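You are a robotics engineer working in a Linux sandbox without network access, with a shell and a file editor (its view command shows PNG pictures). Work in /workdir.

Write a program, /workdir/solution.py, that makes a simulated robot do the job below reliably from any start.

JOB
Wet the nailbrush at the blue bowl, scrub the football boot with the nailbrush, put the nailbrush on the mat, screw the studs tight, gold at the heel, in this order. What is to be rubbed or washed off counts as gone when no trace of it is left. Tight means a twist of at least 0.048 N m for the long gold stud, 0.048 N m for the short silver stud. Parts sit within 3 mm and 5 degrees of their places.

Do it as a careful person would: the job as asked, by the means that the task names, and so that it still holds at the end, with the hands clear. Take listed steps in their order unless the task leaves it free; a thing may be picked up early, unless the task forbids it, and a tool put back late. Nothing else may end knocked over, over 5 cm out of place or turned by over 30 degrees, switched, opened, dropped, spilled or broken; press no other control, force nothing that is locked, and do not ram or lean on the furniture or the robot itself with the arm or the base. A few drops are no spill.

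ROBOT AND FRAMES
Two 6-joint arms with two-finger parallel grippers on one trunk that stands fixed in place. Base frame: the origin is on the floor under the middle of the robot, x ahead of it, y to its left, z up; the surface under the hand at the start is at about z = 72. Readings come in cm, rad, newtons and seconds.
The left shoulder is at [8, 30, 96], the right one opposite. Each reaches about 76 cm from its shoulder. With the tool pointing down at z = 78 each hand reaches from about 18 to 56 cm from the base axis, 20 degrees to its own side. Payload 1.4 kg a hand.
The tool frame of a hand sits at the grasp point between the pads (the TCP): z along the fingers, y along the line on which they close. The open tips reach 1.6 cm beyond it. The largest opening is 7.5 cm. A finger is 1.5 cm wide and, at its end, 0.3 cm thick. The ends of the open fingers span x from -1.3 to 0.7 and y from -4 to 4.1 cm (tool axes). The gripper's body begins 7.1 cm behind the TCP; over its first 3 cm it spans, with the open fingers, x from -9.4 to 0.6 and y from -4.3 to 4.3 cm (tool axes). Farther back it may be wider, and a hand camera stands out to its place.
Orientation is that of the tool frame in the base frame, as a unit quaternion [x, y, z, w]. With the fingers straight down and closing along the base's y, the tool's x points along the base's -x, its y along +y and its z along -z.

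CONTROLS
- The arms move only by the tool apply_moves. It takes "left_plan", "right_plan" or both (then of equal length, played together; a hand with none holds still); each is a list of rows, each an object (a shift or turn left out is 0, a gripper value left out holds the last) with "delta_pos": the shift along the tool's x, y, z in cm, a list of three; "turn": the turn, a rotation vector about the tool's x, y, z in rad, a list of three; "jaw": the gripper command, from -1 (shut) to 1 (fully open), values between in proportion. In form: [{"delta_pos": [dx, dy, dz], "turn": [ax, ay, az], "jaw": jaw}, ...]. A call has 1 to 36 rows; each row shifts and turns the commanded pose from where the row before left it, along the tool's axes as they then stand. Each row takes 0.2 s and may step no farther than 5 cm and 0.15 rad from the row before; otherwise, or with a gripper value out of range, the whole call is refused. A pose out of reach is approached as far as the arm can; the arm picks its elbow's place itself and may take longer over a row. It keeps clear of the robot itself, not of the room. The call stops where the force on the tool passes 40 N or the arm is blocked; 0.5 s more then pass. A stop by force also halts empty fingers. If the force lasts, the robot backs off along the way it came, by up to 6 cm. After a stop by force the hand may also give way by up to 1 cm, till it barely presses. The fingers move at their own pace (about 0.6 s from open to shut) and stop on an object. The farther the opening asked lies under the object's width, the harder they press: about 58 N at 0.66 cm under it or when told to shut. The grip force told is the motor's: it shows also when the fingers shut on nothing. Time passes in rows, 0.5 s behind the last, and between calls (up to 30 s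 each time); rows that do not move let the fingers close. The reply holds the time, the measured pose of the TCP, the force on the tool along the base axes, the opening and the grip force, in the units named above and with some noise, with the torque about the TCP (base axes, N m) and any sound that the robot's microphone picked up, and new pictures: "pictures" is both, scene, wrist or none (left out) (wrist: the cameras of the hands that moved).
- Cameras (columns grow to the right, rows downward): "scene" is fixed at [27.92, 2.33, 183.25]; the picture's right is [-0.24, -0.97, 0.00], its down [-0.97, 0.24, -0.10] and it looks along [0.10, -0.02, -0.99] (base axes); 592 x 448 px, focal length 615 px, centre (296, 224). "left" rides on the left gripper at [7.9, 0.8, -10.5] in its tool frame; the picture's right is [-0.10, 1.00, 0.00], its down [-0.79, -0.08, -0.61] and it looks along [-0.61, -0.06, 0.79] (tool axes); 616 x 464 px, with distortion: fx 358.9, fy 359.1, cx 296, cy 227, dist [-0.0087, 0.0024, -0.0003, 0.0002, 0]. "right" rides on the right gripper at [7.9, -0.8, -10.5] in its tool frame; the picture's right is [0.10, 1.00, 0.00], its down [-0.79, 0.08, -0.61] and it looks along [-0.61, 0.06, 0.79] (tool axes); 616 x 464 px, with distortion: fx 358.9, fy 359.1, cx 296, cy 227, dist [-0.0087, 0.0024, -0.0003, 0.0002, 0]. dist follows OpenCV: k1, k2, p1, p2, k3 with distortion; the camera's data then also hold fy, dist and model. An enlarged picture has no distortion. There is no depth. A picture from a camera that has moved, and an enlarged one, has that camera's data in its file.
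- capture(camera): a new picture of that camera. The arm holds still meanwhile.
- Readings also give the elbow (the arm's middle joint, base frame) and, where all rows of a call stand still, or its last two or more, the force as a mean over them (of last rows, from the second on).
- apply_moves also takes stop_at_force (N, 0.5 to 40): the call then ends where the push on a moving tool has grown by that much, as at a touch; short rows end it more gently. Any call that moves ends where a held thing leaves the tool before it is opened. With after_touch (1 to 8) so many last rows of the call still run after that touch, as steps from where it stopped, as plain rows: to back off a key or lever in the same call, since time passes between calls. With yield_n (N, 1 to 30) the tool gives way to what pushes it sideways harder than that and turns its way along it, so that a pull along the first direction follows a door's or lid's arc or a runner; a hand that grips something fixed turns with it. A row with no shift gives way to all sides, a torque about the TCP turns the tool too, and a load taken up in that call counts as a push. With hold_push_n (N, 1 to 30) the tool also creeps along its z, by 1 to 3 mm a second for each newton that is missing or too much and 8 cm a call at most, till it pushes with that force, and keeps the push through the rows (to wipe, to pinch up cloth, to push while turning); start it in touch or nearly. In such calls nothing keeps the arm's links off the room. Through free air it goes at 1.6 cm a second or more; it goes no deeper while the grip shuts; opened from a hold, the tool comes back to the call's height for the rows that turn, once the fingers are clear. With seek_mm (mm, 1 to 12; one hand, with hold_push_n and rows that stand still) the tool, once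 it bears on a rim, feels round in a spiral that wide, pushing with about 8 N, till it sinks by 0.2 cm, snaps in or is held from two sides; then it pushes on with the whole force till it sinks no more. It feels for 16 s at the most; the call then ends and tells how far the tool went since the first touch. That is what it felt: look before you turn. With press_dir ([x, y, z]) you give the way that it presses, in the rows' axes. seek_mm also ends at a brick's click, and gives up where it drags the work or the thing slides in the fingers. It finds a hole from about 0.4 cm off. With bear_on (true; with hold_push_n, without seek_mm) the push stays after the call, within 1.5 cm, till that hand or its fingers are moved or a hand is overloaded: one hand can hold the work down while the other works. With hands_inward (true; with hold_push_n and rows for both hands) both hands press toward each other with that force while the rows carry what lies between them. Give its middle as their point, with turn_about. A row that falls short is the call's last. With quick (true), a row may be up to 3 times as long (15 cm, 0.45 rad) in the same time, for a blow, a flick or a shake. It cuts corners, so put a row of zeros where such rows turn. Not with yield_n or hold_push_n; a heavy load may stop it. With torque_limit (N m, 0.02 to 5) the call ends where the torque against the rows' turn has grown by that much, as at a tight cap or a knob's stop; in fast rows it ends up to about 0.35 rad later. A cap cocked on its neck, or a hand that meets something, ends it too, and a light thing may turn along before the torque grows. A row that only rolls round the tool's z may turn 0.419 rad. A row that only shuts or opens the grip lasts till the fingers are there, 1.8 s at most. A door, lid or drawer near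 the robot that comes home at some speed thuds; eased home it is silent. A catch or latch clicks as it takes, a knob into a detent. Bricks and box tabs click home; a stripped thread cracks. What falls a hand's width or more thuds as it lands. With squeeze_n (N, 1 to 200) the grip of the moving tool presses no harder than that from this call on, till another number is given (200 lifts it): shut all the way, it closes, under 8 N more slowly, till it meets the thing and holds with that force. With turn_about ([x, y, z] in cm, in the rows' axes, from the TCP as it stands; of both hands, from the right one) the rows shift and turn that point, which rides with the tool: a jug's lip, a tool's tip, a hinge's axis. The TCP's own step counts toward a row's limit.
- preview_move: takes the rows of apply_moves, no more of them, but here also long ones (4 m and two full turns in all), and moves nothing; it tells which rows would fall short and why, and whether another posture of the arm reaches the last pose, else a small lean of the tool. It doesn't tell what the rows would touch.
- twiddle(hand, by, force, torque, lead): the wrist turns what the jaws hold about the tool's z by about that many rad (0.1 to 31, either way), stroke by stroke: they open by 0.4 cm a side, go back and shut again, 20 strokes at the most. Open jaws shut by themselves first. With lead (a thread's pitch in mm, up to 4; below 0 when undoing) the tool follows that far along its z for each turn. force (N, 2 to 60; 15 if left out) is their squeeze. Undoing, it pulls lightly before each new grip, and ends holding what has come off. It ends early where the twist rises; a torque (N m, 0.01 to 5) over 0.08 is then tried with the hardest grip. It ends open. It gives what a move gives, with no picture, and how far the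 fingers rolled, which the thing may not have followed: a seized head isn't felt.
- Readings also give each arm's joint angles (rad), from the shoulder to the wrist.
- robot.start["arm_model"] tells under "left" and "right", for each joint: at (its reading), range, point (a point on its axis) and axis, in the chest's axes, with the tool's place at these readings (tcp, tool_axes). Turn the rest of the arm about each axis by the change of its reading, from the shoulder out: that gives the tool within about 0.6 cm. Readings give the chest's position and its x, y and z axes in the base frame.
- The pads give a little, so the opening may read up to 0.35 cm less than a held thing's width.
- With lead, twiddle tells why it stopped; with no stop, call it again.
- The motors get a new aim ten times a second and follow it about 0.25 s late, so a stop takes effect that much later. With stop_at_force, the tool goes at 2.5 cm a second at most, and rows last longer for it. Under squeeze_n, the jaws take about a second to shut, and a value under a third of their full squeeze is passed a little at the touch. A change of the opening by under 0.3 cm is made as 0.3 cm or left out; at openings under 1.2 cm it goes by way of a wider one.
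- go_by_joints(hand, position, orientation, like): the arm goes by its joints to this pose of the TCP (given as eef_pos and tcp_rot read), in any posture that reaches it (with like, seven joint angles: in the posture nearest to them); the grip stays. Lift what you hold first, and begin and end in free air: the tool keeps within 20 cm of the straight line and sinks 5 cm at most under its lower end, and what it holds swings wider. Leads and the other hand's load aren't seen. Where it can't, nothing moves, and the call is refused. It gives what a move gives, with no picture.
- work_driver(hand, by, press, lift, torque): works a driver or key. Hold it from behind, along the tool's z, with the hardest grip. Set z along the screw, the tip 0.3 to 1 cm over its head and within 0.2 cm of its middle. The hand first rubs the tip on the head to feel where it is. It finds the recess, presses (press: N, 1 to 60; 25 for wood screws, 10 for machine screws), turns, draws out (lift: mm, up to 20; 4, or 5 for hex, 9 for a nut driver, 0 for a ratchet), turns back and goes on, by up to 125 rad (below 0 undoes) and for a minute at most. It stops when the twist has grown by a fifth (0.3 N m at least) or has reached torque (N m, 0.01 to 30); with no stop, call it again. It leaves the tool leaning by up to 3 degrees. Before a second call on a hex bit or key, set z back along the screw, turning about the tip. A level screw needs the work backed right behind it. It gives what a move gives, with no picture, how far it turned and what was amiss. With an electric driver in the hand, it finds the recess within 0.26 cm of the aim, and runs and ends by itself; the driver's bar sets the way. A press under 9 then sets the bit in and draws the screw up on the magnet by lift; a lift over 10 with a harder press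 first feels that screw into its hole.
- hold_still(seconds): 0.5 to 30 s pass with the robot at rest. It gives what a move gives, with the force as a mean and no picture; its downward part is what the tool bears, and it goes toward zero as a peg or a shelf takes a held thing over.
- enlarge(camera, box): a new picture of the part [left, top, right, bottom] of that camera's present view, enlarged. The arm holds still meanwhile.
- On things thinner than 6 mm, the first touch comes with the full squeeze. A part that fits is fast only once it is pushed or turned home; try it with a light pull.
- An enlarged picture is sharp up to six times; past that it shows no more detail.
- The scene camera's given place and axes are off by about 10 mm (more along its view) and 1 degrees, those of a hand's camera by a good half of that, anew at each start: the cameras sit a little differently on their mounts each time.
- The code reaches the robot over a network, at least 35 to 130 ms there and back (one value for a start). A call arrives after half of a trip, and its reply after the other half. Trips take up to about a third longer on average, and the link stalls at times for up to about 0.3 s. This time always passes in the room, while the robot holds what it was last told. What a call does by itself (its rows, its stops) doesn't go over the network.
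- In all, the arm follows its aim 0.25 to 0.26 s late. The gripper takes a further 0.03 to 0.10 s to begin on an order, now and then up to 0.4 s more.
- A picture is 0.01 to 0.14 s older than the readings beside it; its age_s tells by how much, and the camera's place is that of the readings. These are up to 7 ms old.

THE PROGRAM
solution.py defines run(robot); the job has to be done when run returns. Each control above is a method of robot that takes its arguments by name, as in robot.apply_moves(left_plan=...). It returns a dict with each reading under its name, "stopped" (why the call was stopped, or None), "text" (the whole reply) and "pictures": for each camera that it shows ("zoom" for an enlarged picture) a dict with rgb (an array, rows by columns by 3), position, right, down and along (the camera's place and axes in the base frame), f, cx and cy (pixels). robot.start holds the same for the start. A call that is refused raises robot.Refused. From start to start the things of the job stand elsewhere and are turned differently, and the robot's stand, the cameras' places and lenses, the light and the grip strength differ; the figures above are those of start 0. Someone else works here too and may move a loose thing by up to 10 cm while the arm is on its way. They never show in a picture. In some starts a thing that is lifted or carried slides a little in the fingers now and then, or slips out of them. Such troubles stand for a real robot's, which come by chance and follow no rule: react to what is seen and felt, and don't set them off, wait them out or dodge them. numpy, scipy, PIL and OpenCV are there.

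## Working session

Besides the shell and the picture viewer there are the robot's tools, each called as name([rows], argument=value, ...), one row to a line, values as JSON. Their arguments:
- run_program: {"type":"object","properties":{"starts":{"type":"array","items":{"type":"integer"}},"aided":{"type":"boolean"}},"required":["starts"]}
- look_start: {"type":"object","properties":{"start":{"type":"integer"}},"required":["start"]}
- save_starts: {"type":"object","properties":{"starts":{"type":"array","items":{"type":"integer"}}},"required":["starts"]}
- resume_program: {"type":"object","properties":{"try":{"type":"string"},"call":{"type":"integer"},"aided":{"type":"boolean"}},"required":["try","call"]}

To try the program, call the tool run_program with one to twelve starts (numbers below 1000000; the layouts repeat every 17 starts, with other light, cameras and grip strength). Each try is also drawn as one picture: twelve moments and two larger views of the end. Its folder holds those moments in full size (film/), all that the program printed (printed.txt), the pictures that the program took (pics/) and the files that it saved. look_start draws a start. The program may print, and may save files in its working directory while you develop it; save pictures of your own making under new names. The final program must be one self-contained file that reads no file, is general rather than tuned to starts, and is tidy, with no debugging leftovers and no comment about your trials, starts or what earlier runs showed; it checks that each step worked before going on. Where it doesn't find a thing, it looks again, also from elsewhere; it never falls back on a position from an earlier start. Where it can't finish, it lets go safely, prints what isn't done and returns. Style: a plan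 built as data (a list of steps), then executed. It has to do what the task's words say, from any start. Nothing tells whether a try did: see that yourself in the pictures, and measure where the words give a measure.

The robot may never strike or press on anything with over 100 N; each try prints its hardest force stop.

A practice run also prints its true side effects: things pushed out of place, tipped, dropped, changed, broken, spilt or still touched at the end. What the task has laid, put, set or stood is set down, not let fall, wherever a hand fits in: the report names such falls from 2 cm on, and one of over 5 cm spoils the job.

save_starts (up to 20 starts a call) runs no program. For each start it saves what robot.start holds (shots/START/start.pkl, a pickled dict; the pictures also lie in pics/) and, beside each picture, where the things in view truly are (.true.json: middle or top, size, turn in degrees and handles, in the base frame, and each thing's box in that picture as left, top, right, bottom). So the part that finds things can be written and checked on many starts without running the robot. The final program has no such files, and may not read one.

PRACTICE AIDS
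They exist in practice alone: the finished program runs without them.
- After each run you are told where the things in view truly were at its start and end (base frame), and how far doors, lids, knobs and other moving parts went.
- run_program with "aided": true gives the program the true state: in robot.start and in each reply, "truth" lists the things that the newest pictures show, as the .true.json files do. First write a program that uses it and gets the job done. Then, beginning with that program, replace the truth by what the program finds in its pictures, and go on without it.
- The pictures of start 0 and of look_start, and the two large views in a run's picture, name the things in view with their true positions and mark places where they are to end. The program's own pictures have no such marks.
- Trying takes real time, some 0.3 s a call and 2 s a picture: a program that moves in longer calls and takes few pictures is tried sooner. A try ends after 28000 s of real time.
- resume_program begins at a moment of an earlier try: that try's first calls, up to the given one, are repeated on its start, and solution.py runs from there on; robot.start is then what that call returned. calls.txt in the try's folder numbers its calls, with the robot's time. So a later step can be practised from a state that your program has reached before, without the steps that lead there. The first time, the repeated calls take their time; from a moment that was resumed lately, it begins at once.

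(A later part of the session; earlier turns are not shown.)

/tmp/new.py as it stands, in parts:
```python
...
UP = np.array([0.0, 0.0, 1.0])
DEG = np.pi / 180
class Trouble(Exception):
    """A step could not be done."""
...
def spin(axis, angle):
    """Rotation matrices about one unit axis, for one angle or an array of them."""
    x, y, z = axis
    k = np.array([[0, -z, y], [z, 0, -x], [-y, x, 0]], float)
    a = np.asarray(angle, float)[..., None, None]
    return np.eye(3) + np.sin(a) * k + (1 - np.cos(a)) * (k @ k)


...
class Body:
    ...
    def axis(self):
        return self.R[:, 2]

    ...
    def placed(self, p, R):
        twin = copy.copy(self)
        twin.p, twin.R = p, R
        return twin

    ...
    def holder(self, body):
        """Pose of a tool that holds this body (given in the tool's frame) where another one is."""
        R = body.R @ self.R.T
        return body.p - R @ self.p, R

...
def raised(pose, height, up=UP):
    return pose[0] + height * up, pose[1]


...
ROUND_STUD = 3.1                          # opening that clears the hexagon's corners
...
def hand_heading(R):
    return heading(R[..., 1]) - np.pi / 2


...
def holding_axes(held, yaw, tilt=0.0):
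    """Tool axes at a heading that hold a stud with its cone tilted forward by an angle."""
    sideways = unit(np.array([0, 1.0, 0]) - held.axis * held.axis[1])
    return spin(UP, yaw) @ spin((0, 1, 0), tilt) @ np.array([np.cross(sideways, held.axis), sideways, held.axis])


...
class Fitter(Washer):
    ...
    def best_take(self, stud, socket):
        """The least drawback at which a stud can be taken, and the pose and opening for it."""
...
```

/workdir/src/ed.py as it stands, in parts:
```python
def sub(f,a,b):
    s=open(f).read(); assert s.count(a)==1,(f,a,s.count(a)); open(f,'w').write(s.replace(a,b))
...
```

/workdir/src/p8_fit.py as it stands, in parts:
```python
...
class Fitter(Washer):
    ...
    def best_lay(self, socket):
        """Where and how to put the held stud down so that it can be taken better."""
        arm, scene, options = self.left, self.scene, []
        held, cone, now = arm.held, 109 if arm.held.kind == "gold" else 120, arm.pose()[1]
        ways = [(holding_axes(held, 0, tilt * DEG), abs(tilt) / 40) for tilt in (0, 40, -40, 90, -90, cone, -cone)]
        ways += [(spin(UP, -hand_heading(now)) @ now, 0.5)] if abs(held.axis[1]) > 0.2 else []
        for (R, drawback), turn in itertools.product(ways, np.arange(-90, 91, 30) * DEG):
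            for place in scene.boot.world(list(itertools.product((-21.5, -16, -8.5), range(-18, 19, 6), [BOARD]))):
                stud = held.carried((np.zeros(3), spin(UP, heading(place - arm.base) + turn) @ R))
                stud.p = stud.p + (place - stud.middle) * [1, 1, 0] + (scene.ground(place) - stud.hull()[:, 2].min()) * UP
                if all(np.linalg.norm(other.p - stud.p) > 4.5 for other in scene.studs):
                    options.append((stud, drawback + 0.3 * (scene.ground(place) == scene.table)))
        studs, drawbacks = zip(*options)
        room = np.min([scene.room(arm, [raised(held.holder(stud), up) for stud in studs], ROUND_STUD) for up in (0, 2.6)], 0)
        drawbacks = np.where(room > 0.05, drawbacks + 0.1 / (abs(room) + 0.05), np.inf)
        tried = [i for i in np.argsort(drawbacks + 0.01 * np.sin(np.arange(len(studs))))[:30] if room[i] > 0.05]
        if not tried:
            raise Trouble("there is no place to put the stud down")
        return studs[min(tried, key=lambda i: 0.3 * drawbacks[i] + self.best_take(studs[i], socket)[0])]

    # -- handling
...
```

```bash
cd /workdir; ls runs/040_start182 | head; grep -n "" runs/040_start182/calls.txt | tail -60 | cut -c1-170; cat src/p7_look.py
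```

```text
calls.txt
film
film.png
pics
printed.txt
solution.py
709:709 1418.6 s apply_moves
710:710 1419.6 s apply_moves
711:711 1420.4 s apply_moves
712:712 1420.5 s enlarge
713:713 1421.9 s apply_moves
714:714 1422.9 s apply_moves
715:715 1423.7 s apply_moves
716:716 1423.8 s enlarge
717:717 1427.5 s apply_moves
718:718 1428.8 s apply_moves
719:719 1430.4 s apply_moves
720:720 1430.5 s enlarge
721:721 1431.4 s enlarge
722:722 1432.0 s enlarge
723:723 1433.0 s enlarge
724:724 1433.6 s enlarge
725:725 1434.5 s enlarge
726:726 1435.1 s enlarge
727:727 1436.0 s enlarge
728:728 1436.6 s enlarge
729:729 1437.2 s enlarge
730:730 1438.1 s enlarge
731:731 1438.7 s enlarge
732:732 1439.2 s enlarge
733:733 1439.8 s enlarge
734:734 1440.4 s enlarge
735:735 1440.9 s enlarge
736:736 1441.5 s enlarge
737:737 1442.0 s enlarge
738:738 1445.2 s enlarge
739:739 1445.8 s enlarge
740:740 1446.4 s enlarge
741:741 1447.0 s enlarge
742:742 1447.6 s enlarge
743:743 1448.2 s enlarge
744:744 1448.8 s enlarge
745:745 1449.4 s enlarge
746:746 1450.0 s enlarge
747:747 1450.6 s enlarge
748:748 1451.2 s enlarge
749:749 1451.8 s enlarge
750:750 1452.4 s enlarge
751:751 1453.0 s enlarge
752:752 1453.5 s enlarge
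753:753 1454.1 s enlarge
754:754 1454.7 s enlarge
755:755 1455.2 s enlarge
756:756 1458.8 s apply_moves
757:757 1460.4 s apply_moves
758:758 1461.8 s apply_moves
759:759 1462.7 s go_by_joints
760:760 1466.7 s apply_moves
761:761 1470.8 s apply_moves
762:762 1471.0 s capture
763:763 1472.2 s apply_moves
764:764 1474.0 s apply_moves
765:765 1474.1 s capture
766:766 1479.3 s apply_moves
767:767 1479.4 s capture
768:768 1486.3 s apply_moves


# ---------------------------------------------------------------- looking round

# Where the hands wait while the table is searched: angle outward, radius, height, lean.
WAITING = [(0, 34, 97, 0), (70, 30, 99, 0), (-25, 32, 101, 0.15), (25, 42, 97, 0.4), (-10, 24, 97, -0.1)]
WORK_AREA = np.array([48.0, 0.0, 0.0]), 36
CONVINCING = {"boot": 0.6, "bowl": 0.6, "brush": 0.6, "mat": 0.75}       # scores that end the search


def ring(middle, radius, count=12):
    return middle + radius * level(np.arange(count) * 2 * np.pi / count)


def disc(middle, radius):
    return np.vstack([ring(middle, radius), ring(middle, radius / 2, 6)])


class Station:
    """The two arms and the table in front of them."""

    def __init__(self, robot):
        self.robot, self.left, self.right = robot, Arm(robot, "left"), Arm(robot, "right")
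        self.scene = Scene((self.left, self.right))

    def other(self, arm):
        return self.right if arm is self.left else self.left

    def park(self, arm, place=WAITING[1]):
        angle, radius, height, lean = place
        yaw = angle * DEG * np.sign(arm.base[1])
        pose = arm.base * [1, 1, 0] + radius * level(yaw) + height * UP, attitude(yaw, lean)
        if np.linalg.norm(arm.pose()[0] - pose[0]) > 3:
            self.scene.travel(arm, pose)

    def overview(self):
        picture = self.robot.capture(camera="scene")["pictures"]["scene"]
        return View(picture, solids=self.left.solids(1.0) + self.right.solids(1.0))

    def note(self, name, place, yaw):
        if name == "boot":
            self.scene.boot = Boot(place, yaw)
        elif name == "bowl":
            self.scene.bowl = Rings(place, BOWL_RIM)
        elif name == "brush":
            self.scene.brush = Brush(place + 0.4 * UP, spin(UP, yaw))
        else:
            self.scene.mat = Body(place, spin(UP, yaw))

    def find_things(self):
        """Rough places of the large things, from the scene camera or else from the hands."""
        for arm in (self.left, self.right):
            arm.rise(max(WAITING[0][2] - arm.pose()[0][2], 0), step=4)
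            arm.resync()
        found = dict.fromkeys(LOOKS, (0.0, None, 0.0))
        for place in WAITING:
            for arm in (self.left, self.right):
                self.park(arm, place)
            for look in (self.overview, self.left.look, self.right.look)[:1 if place in WAITING[:2] else 3]:
                missing = [name for name in LOOKS if found[name][0] < CONVINCING[name]]
                view = look() if missing else None
                for name in missing:
                    boot = Boot(*found["boot"][1:]) if found["boot"][0] > 0.4 else None
                    if boot or name != "mat":
                        found[name] = max(found[name], spot(view, name, TABLE_HEIGHT, *WORK_AREA, boot), key=lambda f: f[0])
            if all(found[name][0] >= CONVINCING[name] for name in LOOKS):
                break
        for name, (score, place, yaw) in found.items():
            if score < 0.4:
                raise Trouble(f"the {name} was not found")
            self.note(name, place, yaw)

    def calibrate(self, arm, count):
        """Learn an arm's errors from several views of the boot's sockets."""
        boot = self.scene.boot
        self.park(self.other(arm))
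        self.scene.studs, self.scene.searched = [], False
        arm.sightings, used = [], []
        for _ in range(count + 5):
            q, _, shown = self.scene.lookouts(arm, boot.sockets, (22, 27, 33, 40))
            q = q[shown.sum(1) == shown.sum(1).max()]
            apart = np.linalg.norm(q[:, None] - used, axis=2).min(1) if used else -np.linalg.norm(q - np.median(q, 0), axis=1)
            used.append(q[apart.argmax()])
            self.scene.travel(arm, arm.pose_at(used[-1]))
            if boot.sight(arm, arm.look()) or boot.sight(arm, arm.zoom(boot.p, 30)):
                arm.calibrate()
                if arm is self.left:
                    self.anchor(arm)
            if len(arm.sightings) >= count:
                break
        arm.tips = finger_tips(arm)
        if len(arm.sightings) < count // 2 or arm.calibrate() > 2.0:
            raise Trouble(f"the {arm.side} hand could not make out the boot's sockets")

    def anchor(self, arm):
        """Put the boot where an arm sees it if that arm's foot is taken to stand right."""
        scene, turn = self.scene, spin(arm.chain.axes[0], -arm.error[0])

        def moved(points):
            return arm.base + (points - arm.error[6:9] * [1, 1, 0] - arm.base) @ turn.T

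        for thing in (scene.bowl, scene.brush, scene.mat):
            thing.p = thing.p + moved(scene.boot.p) - scene.boot.p
        scene.boot.stand(moved(scene.boot.p), scene.boot.yaw + heading(turn[:, 0]))
        arm.sightings = [(q, sense, moved(marks), *rest) for q, sense, marks, *rest in arm.sightings]
        arm.error[[0, 6, 7]] = 0

    def visit(self, arm, points, distances, used, steep=0.5, screens=()):
        """Go to a lookout for points, away from the camera places in `used`; which of the points it shows."""
        q, eyes, shown = self.scene.lookouts(arm, points, distances, steep)
        worth = (shown * (1 - unit(points - eyes[:, None])[..., 2])).mean(1) - 0.03 * np.linalg.norm(q - arm.q, axis=1)
        for eye in used:
            worth -= 0.6 * np.exp(-np.linalg.norm(eyes - eye, axis=1) / 10)
        for solid in screens:
            worth -= hidden(eyes, points.mean(0), solid)
        if arm.held:
            hands = arm.pose_at(q)[0]
            worth -= 0.012 * (hands[:, 2] - self.scene.ground(hands))
        used.append(eyes[worth.argmax()])
        self.scene.travel(arm, arm.pose_at(q[worth.argmax()]))
        return shown[worth.argmax()]

    def locate(self, arm, name):
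        """Find the bowl or the mat anew with a hand camera."""
        scene = self.scene
        self.park(self.other(arm))
        near = getattr(scene, name).p
        for radius in (7, 14, 22):
            points, used = disc(near, radius), []
            for _ in range(2):
                shown = self.visit(arm, points, (19 + radius, 26 + radius), used)
                points = points if shown.all() else points[~shown]
                view = arm.look()
                score, place, yaw = spot(view, name, scene.table, near, radius + 5, scene.boot)
                if score > 0.5:
                    self.note(name, place, yaw)
                    if name == "mat" or self.see_bowl(view, 1.2) or score > 0.75:
                        return
            self.park(arm)
            score, place, _ = spot(self.overview(), name, scene.table, *WORK_AREA, scene.boot)
            near = place if score > 0.5 else near
        raise Trouble(f"the {name} was not found")

    def see_bowl(self, view, doubt):
        """Whether a picture shows the bowl about where it is believed to be; if so, note its place."""
        guess = self.scene.bowl
        sketch, reaches = Sketch(view, guess.p), (0.8, 0.5, 0.5, 0.3, 0.3, 0.2, 0.2)
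        fits = [refine(guess.placed(place, guess.R), [sketch], reaches, ((0.3, 0.3, 0.03), (0.002, 0.002, 0.2)))
                for place in (guess.p, *ring(guess.p, doubt, 6))]
        fits = [seen for seen in fits if seen.score > 0.28 and abs(seen.p[2] - guess.p[2]) < 0.9 and bowl_colours(view, seen)]
        self.scene.bowl = max(fits, key=lambda seen: seen.score, default=guess)
        return bool(fits)

    def find_brush(self, arm):
        """Find the brush anew with a hand's camera, or else with the other one's; the hand that saw it."""
        for looker in (arm, self.other(arm)):
            if not looker.held and self.look_for_brush(looker):
                return looker
        raise Trouble("the brush was not found")

    def look_for_brush(self, arm):
        """Whether pictures from two places or more show the brush, however it lies."""
        scene, near = self.scene, self.scene.brush.middle
        self.park(self.other(arm))
        arm.set_opening(FULL_OPENING)
        for radius in (9, 14, 22):
            views, places, used = [], [], []
            for attempt in range(4):
                wide = 7 if views else radius
                self.visit(arm, disc(near, wide), (19 + wide, 26 + wide), used, 0.5, scene.screens()[:1])
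                view = arm.look()
                place = red_spot(view, scene, near, wide + 12)
                if place is None and attempt and not views:
                    break
                if place is not None:
                    views, places = views + [view], places + [place]
                    near = crossing([view.p for view in views], places)
                if len(views) > 1 and self.make_out_brush(views, near):
                    return True
            self.park(arm)
            place = red_spot(self.overview(), scene, near, 99)
            near = near if place is None else place
        return False

    def make_out_brush(self, views, near):
        """Whether pictures agree on the brush near a place; if so, note how it lies."""
        silhouettes = [Silhouette(view, near, self.scene.screens()) for view in views]
        free = any_brush(silhouettes, near)
        flat, upright = lying_level(free)
        flat = fit_brush(flat, silhouettes, np.r_[[0.5] * 3, 0.2 * upright])
        brush = flat if flat.score > free.score - 0.035 else free
        if brush.score > 0.5:
            self.scene.brush = brush
        return brush.score > 0.5

    def see_brush(self, arm):
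        """Whether a new picture shows the brush about where it is believed to be; if so, note its place."""
        guess, upright = self.scene.brush, lying_level(self.scene.brush)[1]
        silhouette = Silhouette(arm.look(), guess.middle, self.scene.screens() + self.other(arm).solids())
        seen = fit_brush(guess, [silhouette], np.r_[np.where(upright, 0.1, 0.4), np.where(upright, 0.1, 0.008)])
        if seen.score > min(0.6, 0.65 * guess.score or 1):
            self.scene.brush = seen
        return self.scene.brush is seen


# ---------------------------------------------------------------- finding the studs

KINDS = ("gold", "gold", "silver", "silver", "silver", "silver")      # by socket
NEAR_AREA, WIDE_AREA = ((-25, -22), (1, 24)), ((-26, -42), (14, 27))
SOLE_AREA = (-5, -13), (5, 13)
DOUBTFUL, SEEN, SURE = 0.21, 0.26, 0.34   # scores of a stud's outline


def blobs(view, boot, area, height, grain=0.15):
    """Places on a level sheet that differ in colour from all that lies round them, each with its contrast."""
    x, y = (np.arange(low - 2.5, high + 2.5, grain) for low, high in zip(*area))
    points = boot.world(np.stack(np.meshgrid(x, y, [height], indexing="ij"), -1)[:, :, 0])
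    known = view.shows(points.reshape(-1, 3)).reshape(points.shape[:2]) & (np.linalg.norm(points - view.p, axis=2) < 45)
    red, green, blue = np.moveaxis(np.log(view.colours(points, grain) + 10), -1, 0)
    look = cv2.GaussianBlur(np.dstack([red - green, 0.6 * (blue - green), 0.12 * green]), (0, 0), 0.7)
    look[~ndimage.binary_erosion(known, iterations=2)] = np.nan
    shifts = np.round(ring(0, 1.75 / grain, 16)[:, :2]).astype(int)
    gaps = np.sort([np.linalg.norm(look - np.roll(look, shift, (0, 1)), axis=2) for shift in shifts], axis=0)
    odd = ndimage.gaussian_filter(ndimage.median_filter(np.where(np.isfinite(gaps[8]), gaps[0], 0), 7), 2)
    peaks = (odd == ndimage.maximum_filter(odd, int(3 / grain))) & (odd > 0.055)
    return list(zip(odd[peaks], points[peaks]))


def kind_at(view, place):
    patch = np.stack(np.meshgrid(*[np.linspace(-0.45, 0.45, 12)] * 2), -1) @ view.R[:, :2].T
    _, green, blue = view.colours(place + patch, 0.05).T + 5
    return "gold" if np.median(blue / green) < 0.55 else "silver"


def best_match(sketch, guesses, span, keep):
    """The stud that fits a picture best, of some guesses that may be up to `span` cm off."""
    rough = [refine(stud, [sketch], (0.15, 0.1, 0.1, 0.06), (0.7, 0.12)) for stud in recognise(sketch, guesses, span, keep)]
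    rough = sorted(rough, key=lambda stud: -stud.score)[:3]
    return max((search(stud, [sketch], tilts=np.array([-7, 0, 7]) * DEG) for stud in rough), key=lambda stud: stud.score)


def turned(stud, angle):
    return stud.placed(stud.p, stud.R @ spin(UP, angle))


def named_like(stud, model):
    """The same stud with its corners numbered as in a model."""
    return turned(stud, np.round(heading(model.R[:, 0] @ stud.R) / (60 * DEG)) * 60 * DEG)


def stands_at(stud, seat):
    return stud.tilt < 8 * DEG and np.linalg.norm((stud.p - seat)[:2]) < 0.5 and abs(stud.p[2] - seat[2]) < 1.0


class Surveyor(Station):
    """Finds the studs with the left hand's camera."""

    def __init__(self, robot):
        super().__init__(robot)
        self.screwed, self.seats = {}, {}

    def close_up(self, place, width, skip=None):
        view = self.left.zoom(place, width)
        view.solids += self.scene.solids(skip)
        return Sketch(view, place)

    def examine(self, place, known=None, span=1.0):
        """The stud near a place in a new close picture, however it lies."""
        sketch = self.close_up(place, 5 + 2 * span, known)
        kind = known.kind if known else kind_at(sketch.view, place)
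        guesses = [stud.placed(stud.p - stud.middle + place, stud.R) for stud in resting_poses(kind)]
        found = best_match(sketch, guesses, span, 12)
        same = best_match(sketch, [known], span, 1) if known else found
        end_on = abs(unit(same.p - sketch.view.p) @ same.axis) > 0.85
        return same if same.score > found.score - (0.1 if end_on else 0.02) and same.score > SEEN else found

    def watch(self, stud, span=0.5, turns=(0,)):
        """A stud that lies about as believed, in a new close picture; and that picture."""
        sketch = self.close_up(stud.middle, 4.5 + span, stud)
        guesses = [turned(stud, angle * DEG) for angle in turns]
        seen = max(best_match(sketch, guesses, span, 3), search(stud, [sketch], (-0.1, 0, 0.1)), key=lambda s: s.score)
        ray = unit(seen.middle - sketch.view.p)
        farther = (seen.middle - stud.middle) @ ray
        if seen.score < 1.3 * stud.sureness and abs(farther) < 1.2:
            seen.p = seen.p - farther * ray / (1 + (seen.score / stud.sureness) ** 12)
            seen = search(seen, [sketch], (-0.05, 0, 0.05), fixed=ray)
        seen.sureness = max(seen.score, 0.98 * stud.sureness)
        return named_like(seen, stud), sketch

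    def rest(self, stud):
        """Put a seen stud down on what lies under it."""
        boot, bottom = self.scene.boot, stud.hull()[:, 2].min()
        floors = self.scene.ground(ring(stud.middle, 0.6))
        if stud.tilt < 10 * DEG and np.linalg.norm((boot.holes - stud.p)[:, :2], axis=1).min() < 0.6:
            floors = np.array([0, -PIN]) + boot.holes[0, 2]
        stud.p = stud.p + (floors[abs(floors - bottom).argmin()] - bottom) * UP
        return stud

    def survey(self):
        """Find all studs that are not screwed in, first where they belong and then all over the table."""
        arm, scene, boot, used = self.left, self.scene, self.scene.boot, []
        scene.studs, scene.searched = list(self.screwed.values()), False
        self.park(self.right)
        arm.set_opening(FULL_OPENING)
        for (left, near), (right, far) in (NEAR_AREA, SOLE_AREA, NEAR_AREA, WIDE_AREA):
            points = boot.world(list(itertools.product(np.arange(left, right, 3), np.arange(near, far, 3), [0])))
            points[:, 2] = 1 + scene.ground(points - (right - left > 12) * 5 * UP)
            for _ in range(5):
                if len(points) and len(scene.studs) < len(KINDS):
                    points = points[~self.visit(arm, points, (24, 30), used, 0.75)]
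                    self.note_studs(arm.look())
        scene.searched = True

    def note_studs(self, view):
        """Add the new studs that a picture shows; doubtful ones only if they show from another side as well."""
        scene, doubtful = self.scene, []
        view.solids += scene.solids() + ([scene.brush.solid(0.7)] if scene.brush else [])
        found = blobs(view, scene.boot, WIDE_AREA, BOARD + 0.9) + blobs(view, scene.boot, SOLE_AREA, 0.9)
        for _, place in sorted(found, key=lambda blob: -blob[0])[:8]:
            ray = unit(place - view.p)
            if all(np.linalg.norm(np.cross(known.middle - view.p, ray)) > 1.4 for known in scene.studs + doubtful):
                stud = self.examine(place)
                height = stud.p[2]
                grounded = abs(self.rest(stud).p[2] - height) < 1.2
                if grounded and stud.score > SURE:
                    self.add_stud(stud)
                elif grounded and stud.score > DOUBTFUL:
                    doubtful.append(stud)
        for stud in sorted(doubtful, key=lambda stud: -stud.score):
            if self.missing(stud.kind):
                self.visit(self.left, ring(stud.middle, 2.5), (16, 21, 28, 36), [view.p], 0.5, scene.solids())
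                seen = self.examine(stud.middle, stud)
                if seen.score > SEEN and np.linalg.norm(seen.middle - stud.middle) < 1.3:
                    self.add_stud(self.rest(max(seen, stud, key=lambda stud: stud.score)))

    def missing(self, kind):
        return sum(stud.kind == kind for stud in self.scene.studs) < KINDS.count(kind)

    def add_stud(self, stud):
        """Note a stud, and count it as started if it stands in a socket of its kind."""
        if self.missing(stud.kind):
            self.scene.studs.append(stud)
            for socket, seat in self.seats.items():
                if KINDS[socket] == stud.kind and stands_at(stud, seat):
                    self.screwed.setdefault(socket, stud)
```

```bash
cd /workdir; nproc; cat src/off.py; cat > /tmp/e1.py <<'EOF'
exec(open('/workdir/src/ed.py').read())
sub(F,'''        ways = [(holding_axes(held, 0, tilt * DEG), abs(tilt) / 40) for tilt in (0, 40, -40, 90, -90, cone, -cone)]
        ways += [(spin(UP, -hand_heading(now)) @ now, 0.5)] if abs(held.axis[1]) > 0.2 else []
''','''        ways = [(holding_axes(held, 0, tilt * DEG), abs(tilt) / 40)
                for tilt in (0, 40, -40, 90, -90, cone, -cone, 140, -140, 180)]
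        ways.append((spin(UP, -hand_heading(now)) @ now, 0.5 if abs(held.axis[1]) > 0.2 else 5))
''')
sub(F,'''        studs, drawbacks = zip(*options)
        room = np.min([scene.room(arm, [raised(held.holder(stud), up) for stud in studs], ROUND_STUD) for up in (0, 2.6)], 0)
        drawbacks = np.where(room > 0.05, drawbacks + 0.1 / (abs(room) + 0.05), np.inf)
        tried = [i for i in np.argsort(drawbacks + 0.01 * np.sin(np.arange(len(studs))))[:30] if room[i] > 0.05]
        if not tried:
            raise Trouble("there is no place to put the stud down")
        return studs[min(tried, key=lambda i: 0.3 * drawbacks[i] + self.best_take(studs[i], socket)[0])]
''','''        for height in (0, 0.5, 1.0):                 # above the ground, where the fingers have no room lower down
            studs = [stud.placed(stud.p + height * UP, stud.R) for stud, _ in options]
            room = np.min([scene.room(arm, [raised(held.holder(s), up) for s in studs], ROUND_STUD) for up in (0, 2.6)], 0)
            drawbacks = np.where(room > 0.05, [drawback for _, drawback in options] + 0.1 / (abs(room) + 0.05), np.inf)
            best = [i for i in np.argsort(drawbacks + 0.01 * np.sin(np.arange(len(studs))))[:30] if room[i] > 0.05]
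            if best:
                return studs[min(best, key=lambda i: 0.3 * drawbacks[i] + self.best_take(studs[i], socket)[0])]
        raise Trouble("there is no place to put the stud down")
''')
EOF
python3 /tmp/e1.py; ls shots | head -30 | tr '\n' ' '; cat src/ed.py
```

```text
2
import sys; sys.path.insert(0,'/workdir/src'); sys.path.insert(0,'/workdir')
import dev,pickle,json,glob,time; dev.load(globals())
from PIL import Image
from sheet import sheet
def pic(f):
    d=json.load(open(f[:-4]+'.json')); d['rgb']=np.array(Image.open(f).convert('RGB')); return d
def show(ims,cols=4,w=None,out='/workdir/v/a.png'):
    ims=[np.dstack([i]*3) if i.ndim==2 else i for i in ims]
    if w: ims=[cv2.resize(i,(w,w*i.shape[0]//i.shape[1]),interpolation=cv2.INTER_AREA) for i in ims]
    H=max(i.shape[0] for i in ims); W=max(i.shape[1] for i in ims)
    ims=[np.pad(i,((0,H-i.shape[0]),(0,W-i.shape[1]),(0,0))) for i in ims]
    while len(ims)%cols: ims.append(0*ims[0])
    Image.fromarray(np.vstack([np.hstack(ims[i:i+cols]) for i in range(0,len(ims),cols)]).astype(np.uint8)).save(out)
def draw(view,stud,sk=None,crop=1.7,size=380):
    P,A,L=stud.edges(view.p)
    if sk is not None: k=sk.visible(P); P,A=P[k],A[k]
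    c=view.pixels(stud.middle); s=view.scale(stud.middle)*crop; z=size/2/s
    M=np.array([[z,0,size/2-z*c[0]],[0,z,size/2-z*c[1]]])
    im=cv2.warpAffine((255*(view.rgb/255)**.7).astype(np.uint8),M,(size,size),flags=cv2.INTER_CUBIC)
    for a,b in zip(view.pixels(P-.03*A),view.pixels(P+.03*A)):
        cv2.line(im,tuple(((M@[*a,1])*16).astype(int)),tuple(((M@[*b,1])*16).astype(int)),(255,0,255),1,cv2.LINE_AA,4)
    cv2.putText(im,'%s %.2f t%.0f'%(stud.kind[0],stud.score,stud.tilt/DEG),(2,13),0,.45,(255,0,0),1)
    return im
def data(run):
    out=[]
    with open(run+'/data.pkl','rb') as f:
        while True:
            try: d=pickle.load(f)
            except EOFError: return out
            v=View.__new__(View); v.solids=hand_solids(d['pose'],d['opening']); v.__dict__.update(d['view']); v.rgb=cv2.imdecode(d.pop('png'),1); d['view']=v
            for k,b in d.items():
                if isinstance(b,dict) and 'score' in b:
                    C=Stud if 'kind' in b else Rings if 'radii' in b else Brush; o=C.__new__(C); o.__dict__.update(b); d[k]=o
            out.append(d)
def offline(n):
    class R: start=pickle.load(open('/workdir/shots/%d/start.pkl'%n,'rb'))
    T=pickle.load(open('/workdir/layouts.pkl','rb'))[n]; get=lambda k:[t for t in T if k in t['name']]
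    b=get('boot')[0]['centre']; sc=Scene((Arm(R,'left'),Arm(R,'right'))); sc.boot=Boot([b[0],b[1],86.4],0)
    return sc,*sc.arms,get
def station(n,C):
    sc,L,A,get=offline(n); J=C(L.robot); J.scene=sc; J.left,J.right=L,A
    b=get('brush')[0]; sc.brush=Brush(np.r_[b['centre'][:2],76],spin(UP,b['yaw']*DEG)); sc.bowl=Rings(np.r_[get('bowl')[0]['centre'][:2],77],BOWL_RIM); sc.mat=Body(np.array(get('mat')[0]['top']),spin(UP,np.pi/2))
    return J,get
ln=lambda P:'lean %.0f head %.0f'%(np.arccos(-P[1][2,2])/DEG,wrap(hand_heading(P[1]))/DEG) if P else 'NONE'
0 1 10 11 12 13 14 15 16 2 3 4 5 6 7 8 9 def sub(f,a,b):
    s=open(f).read(); assert s.count(a)==1,(f,a,s.count(a)); open(f,'w').write(s.replace(a,b))
def cut(f,a,b,new):
    s=open(f).read(); assert s.count(a)==1,(f,a,s.count(a)); i=s.index(a); j=s.index(b,i) if b else len(s); open(f,'w').write(s[:i]+new+s[j:])
C,A,B,D,S,T,W,F,P=['/workdir/src/'+n+'.py' for n in('p1_core','p2_arm','p3_boot','p4_stud','p5_space','p6_things','p7_wash','p8_fit','p9_plan')]
L='/workdir/src/p7_look.py'
```

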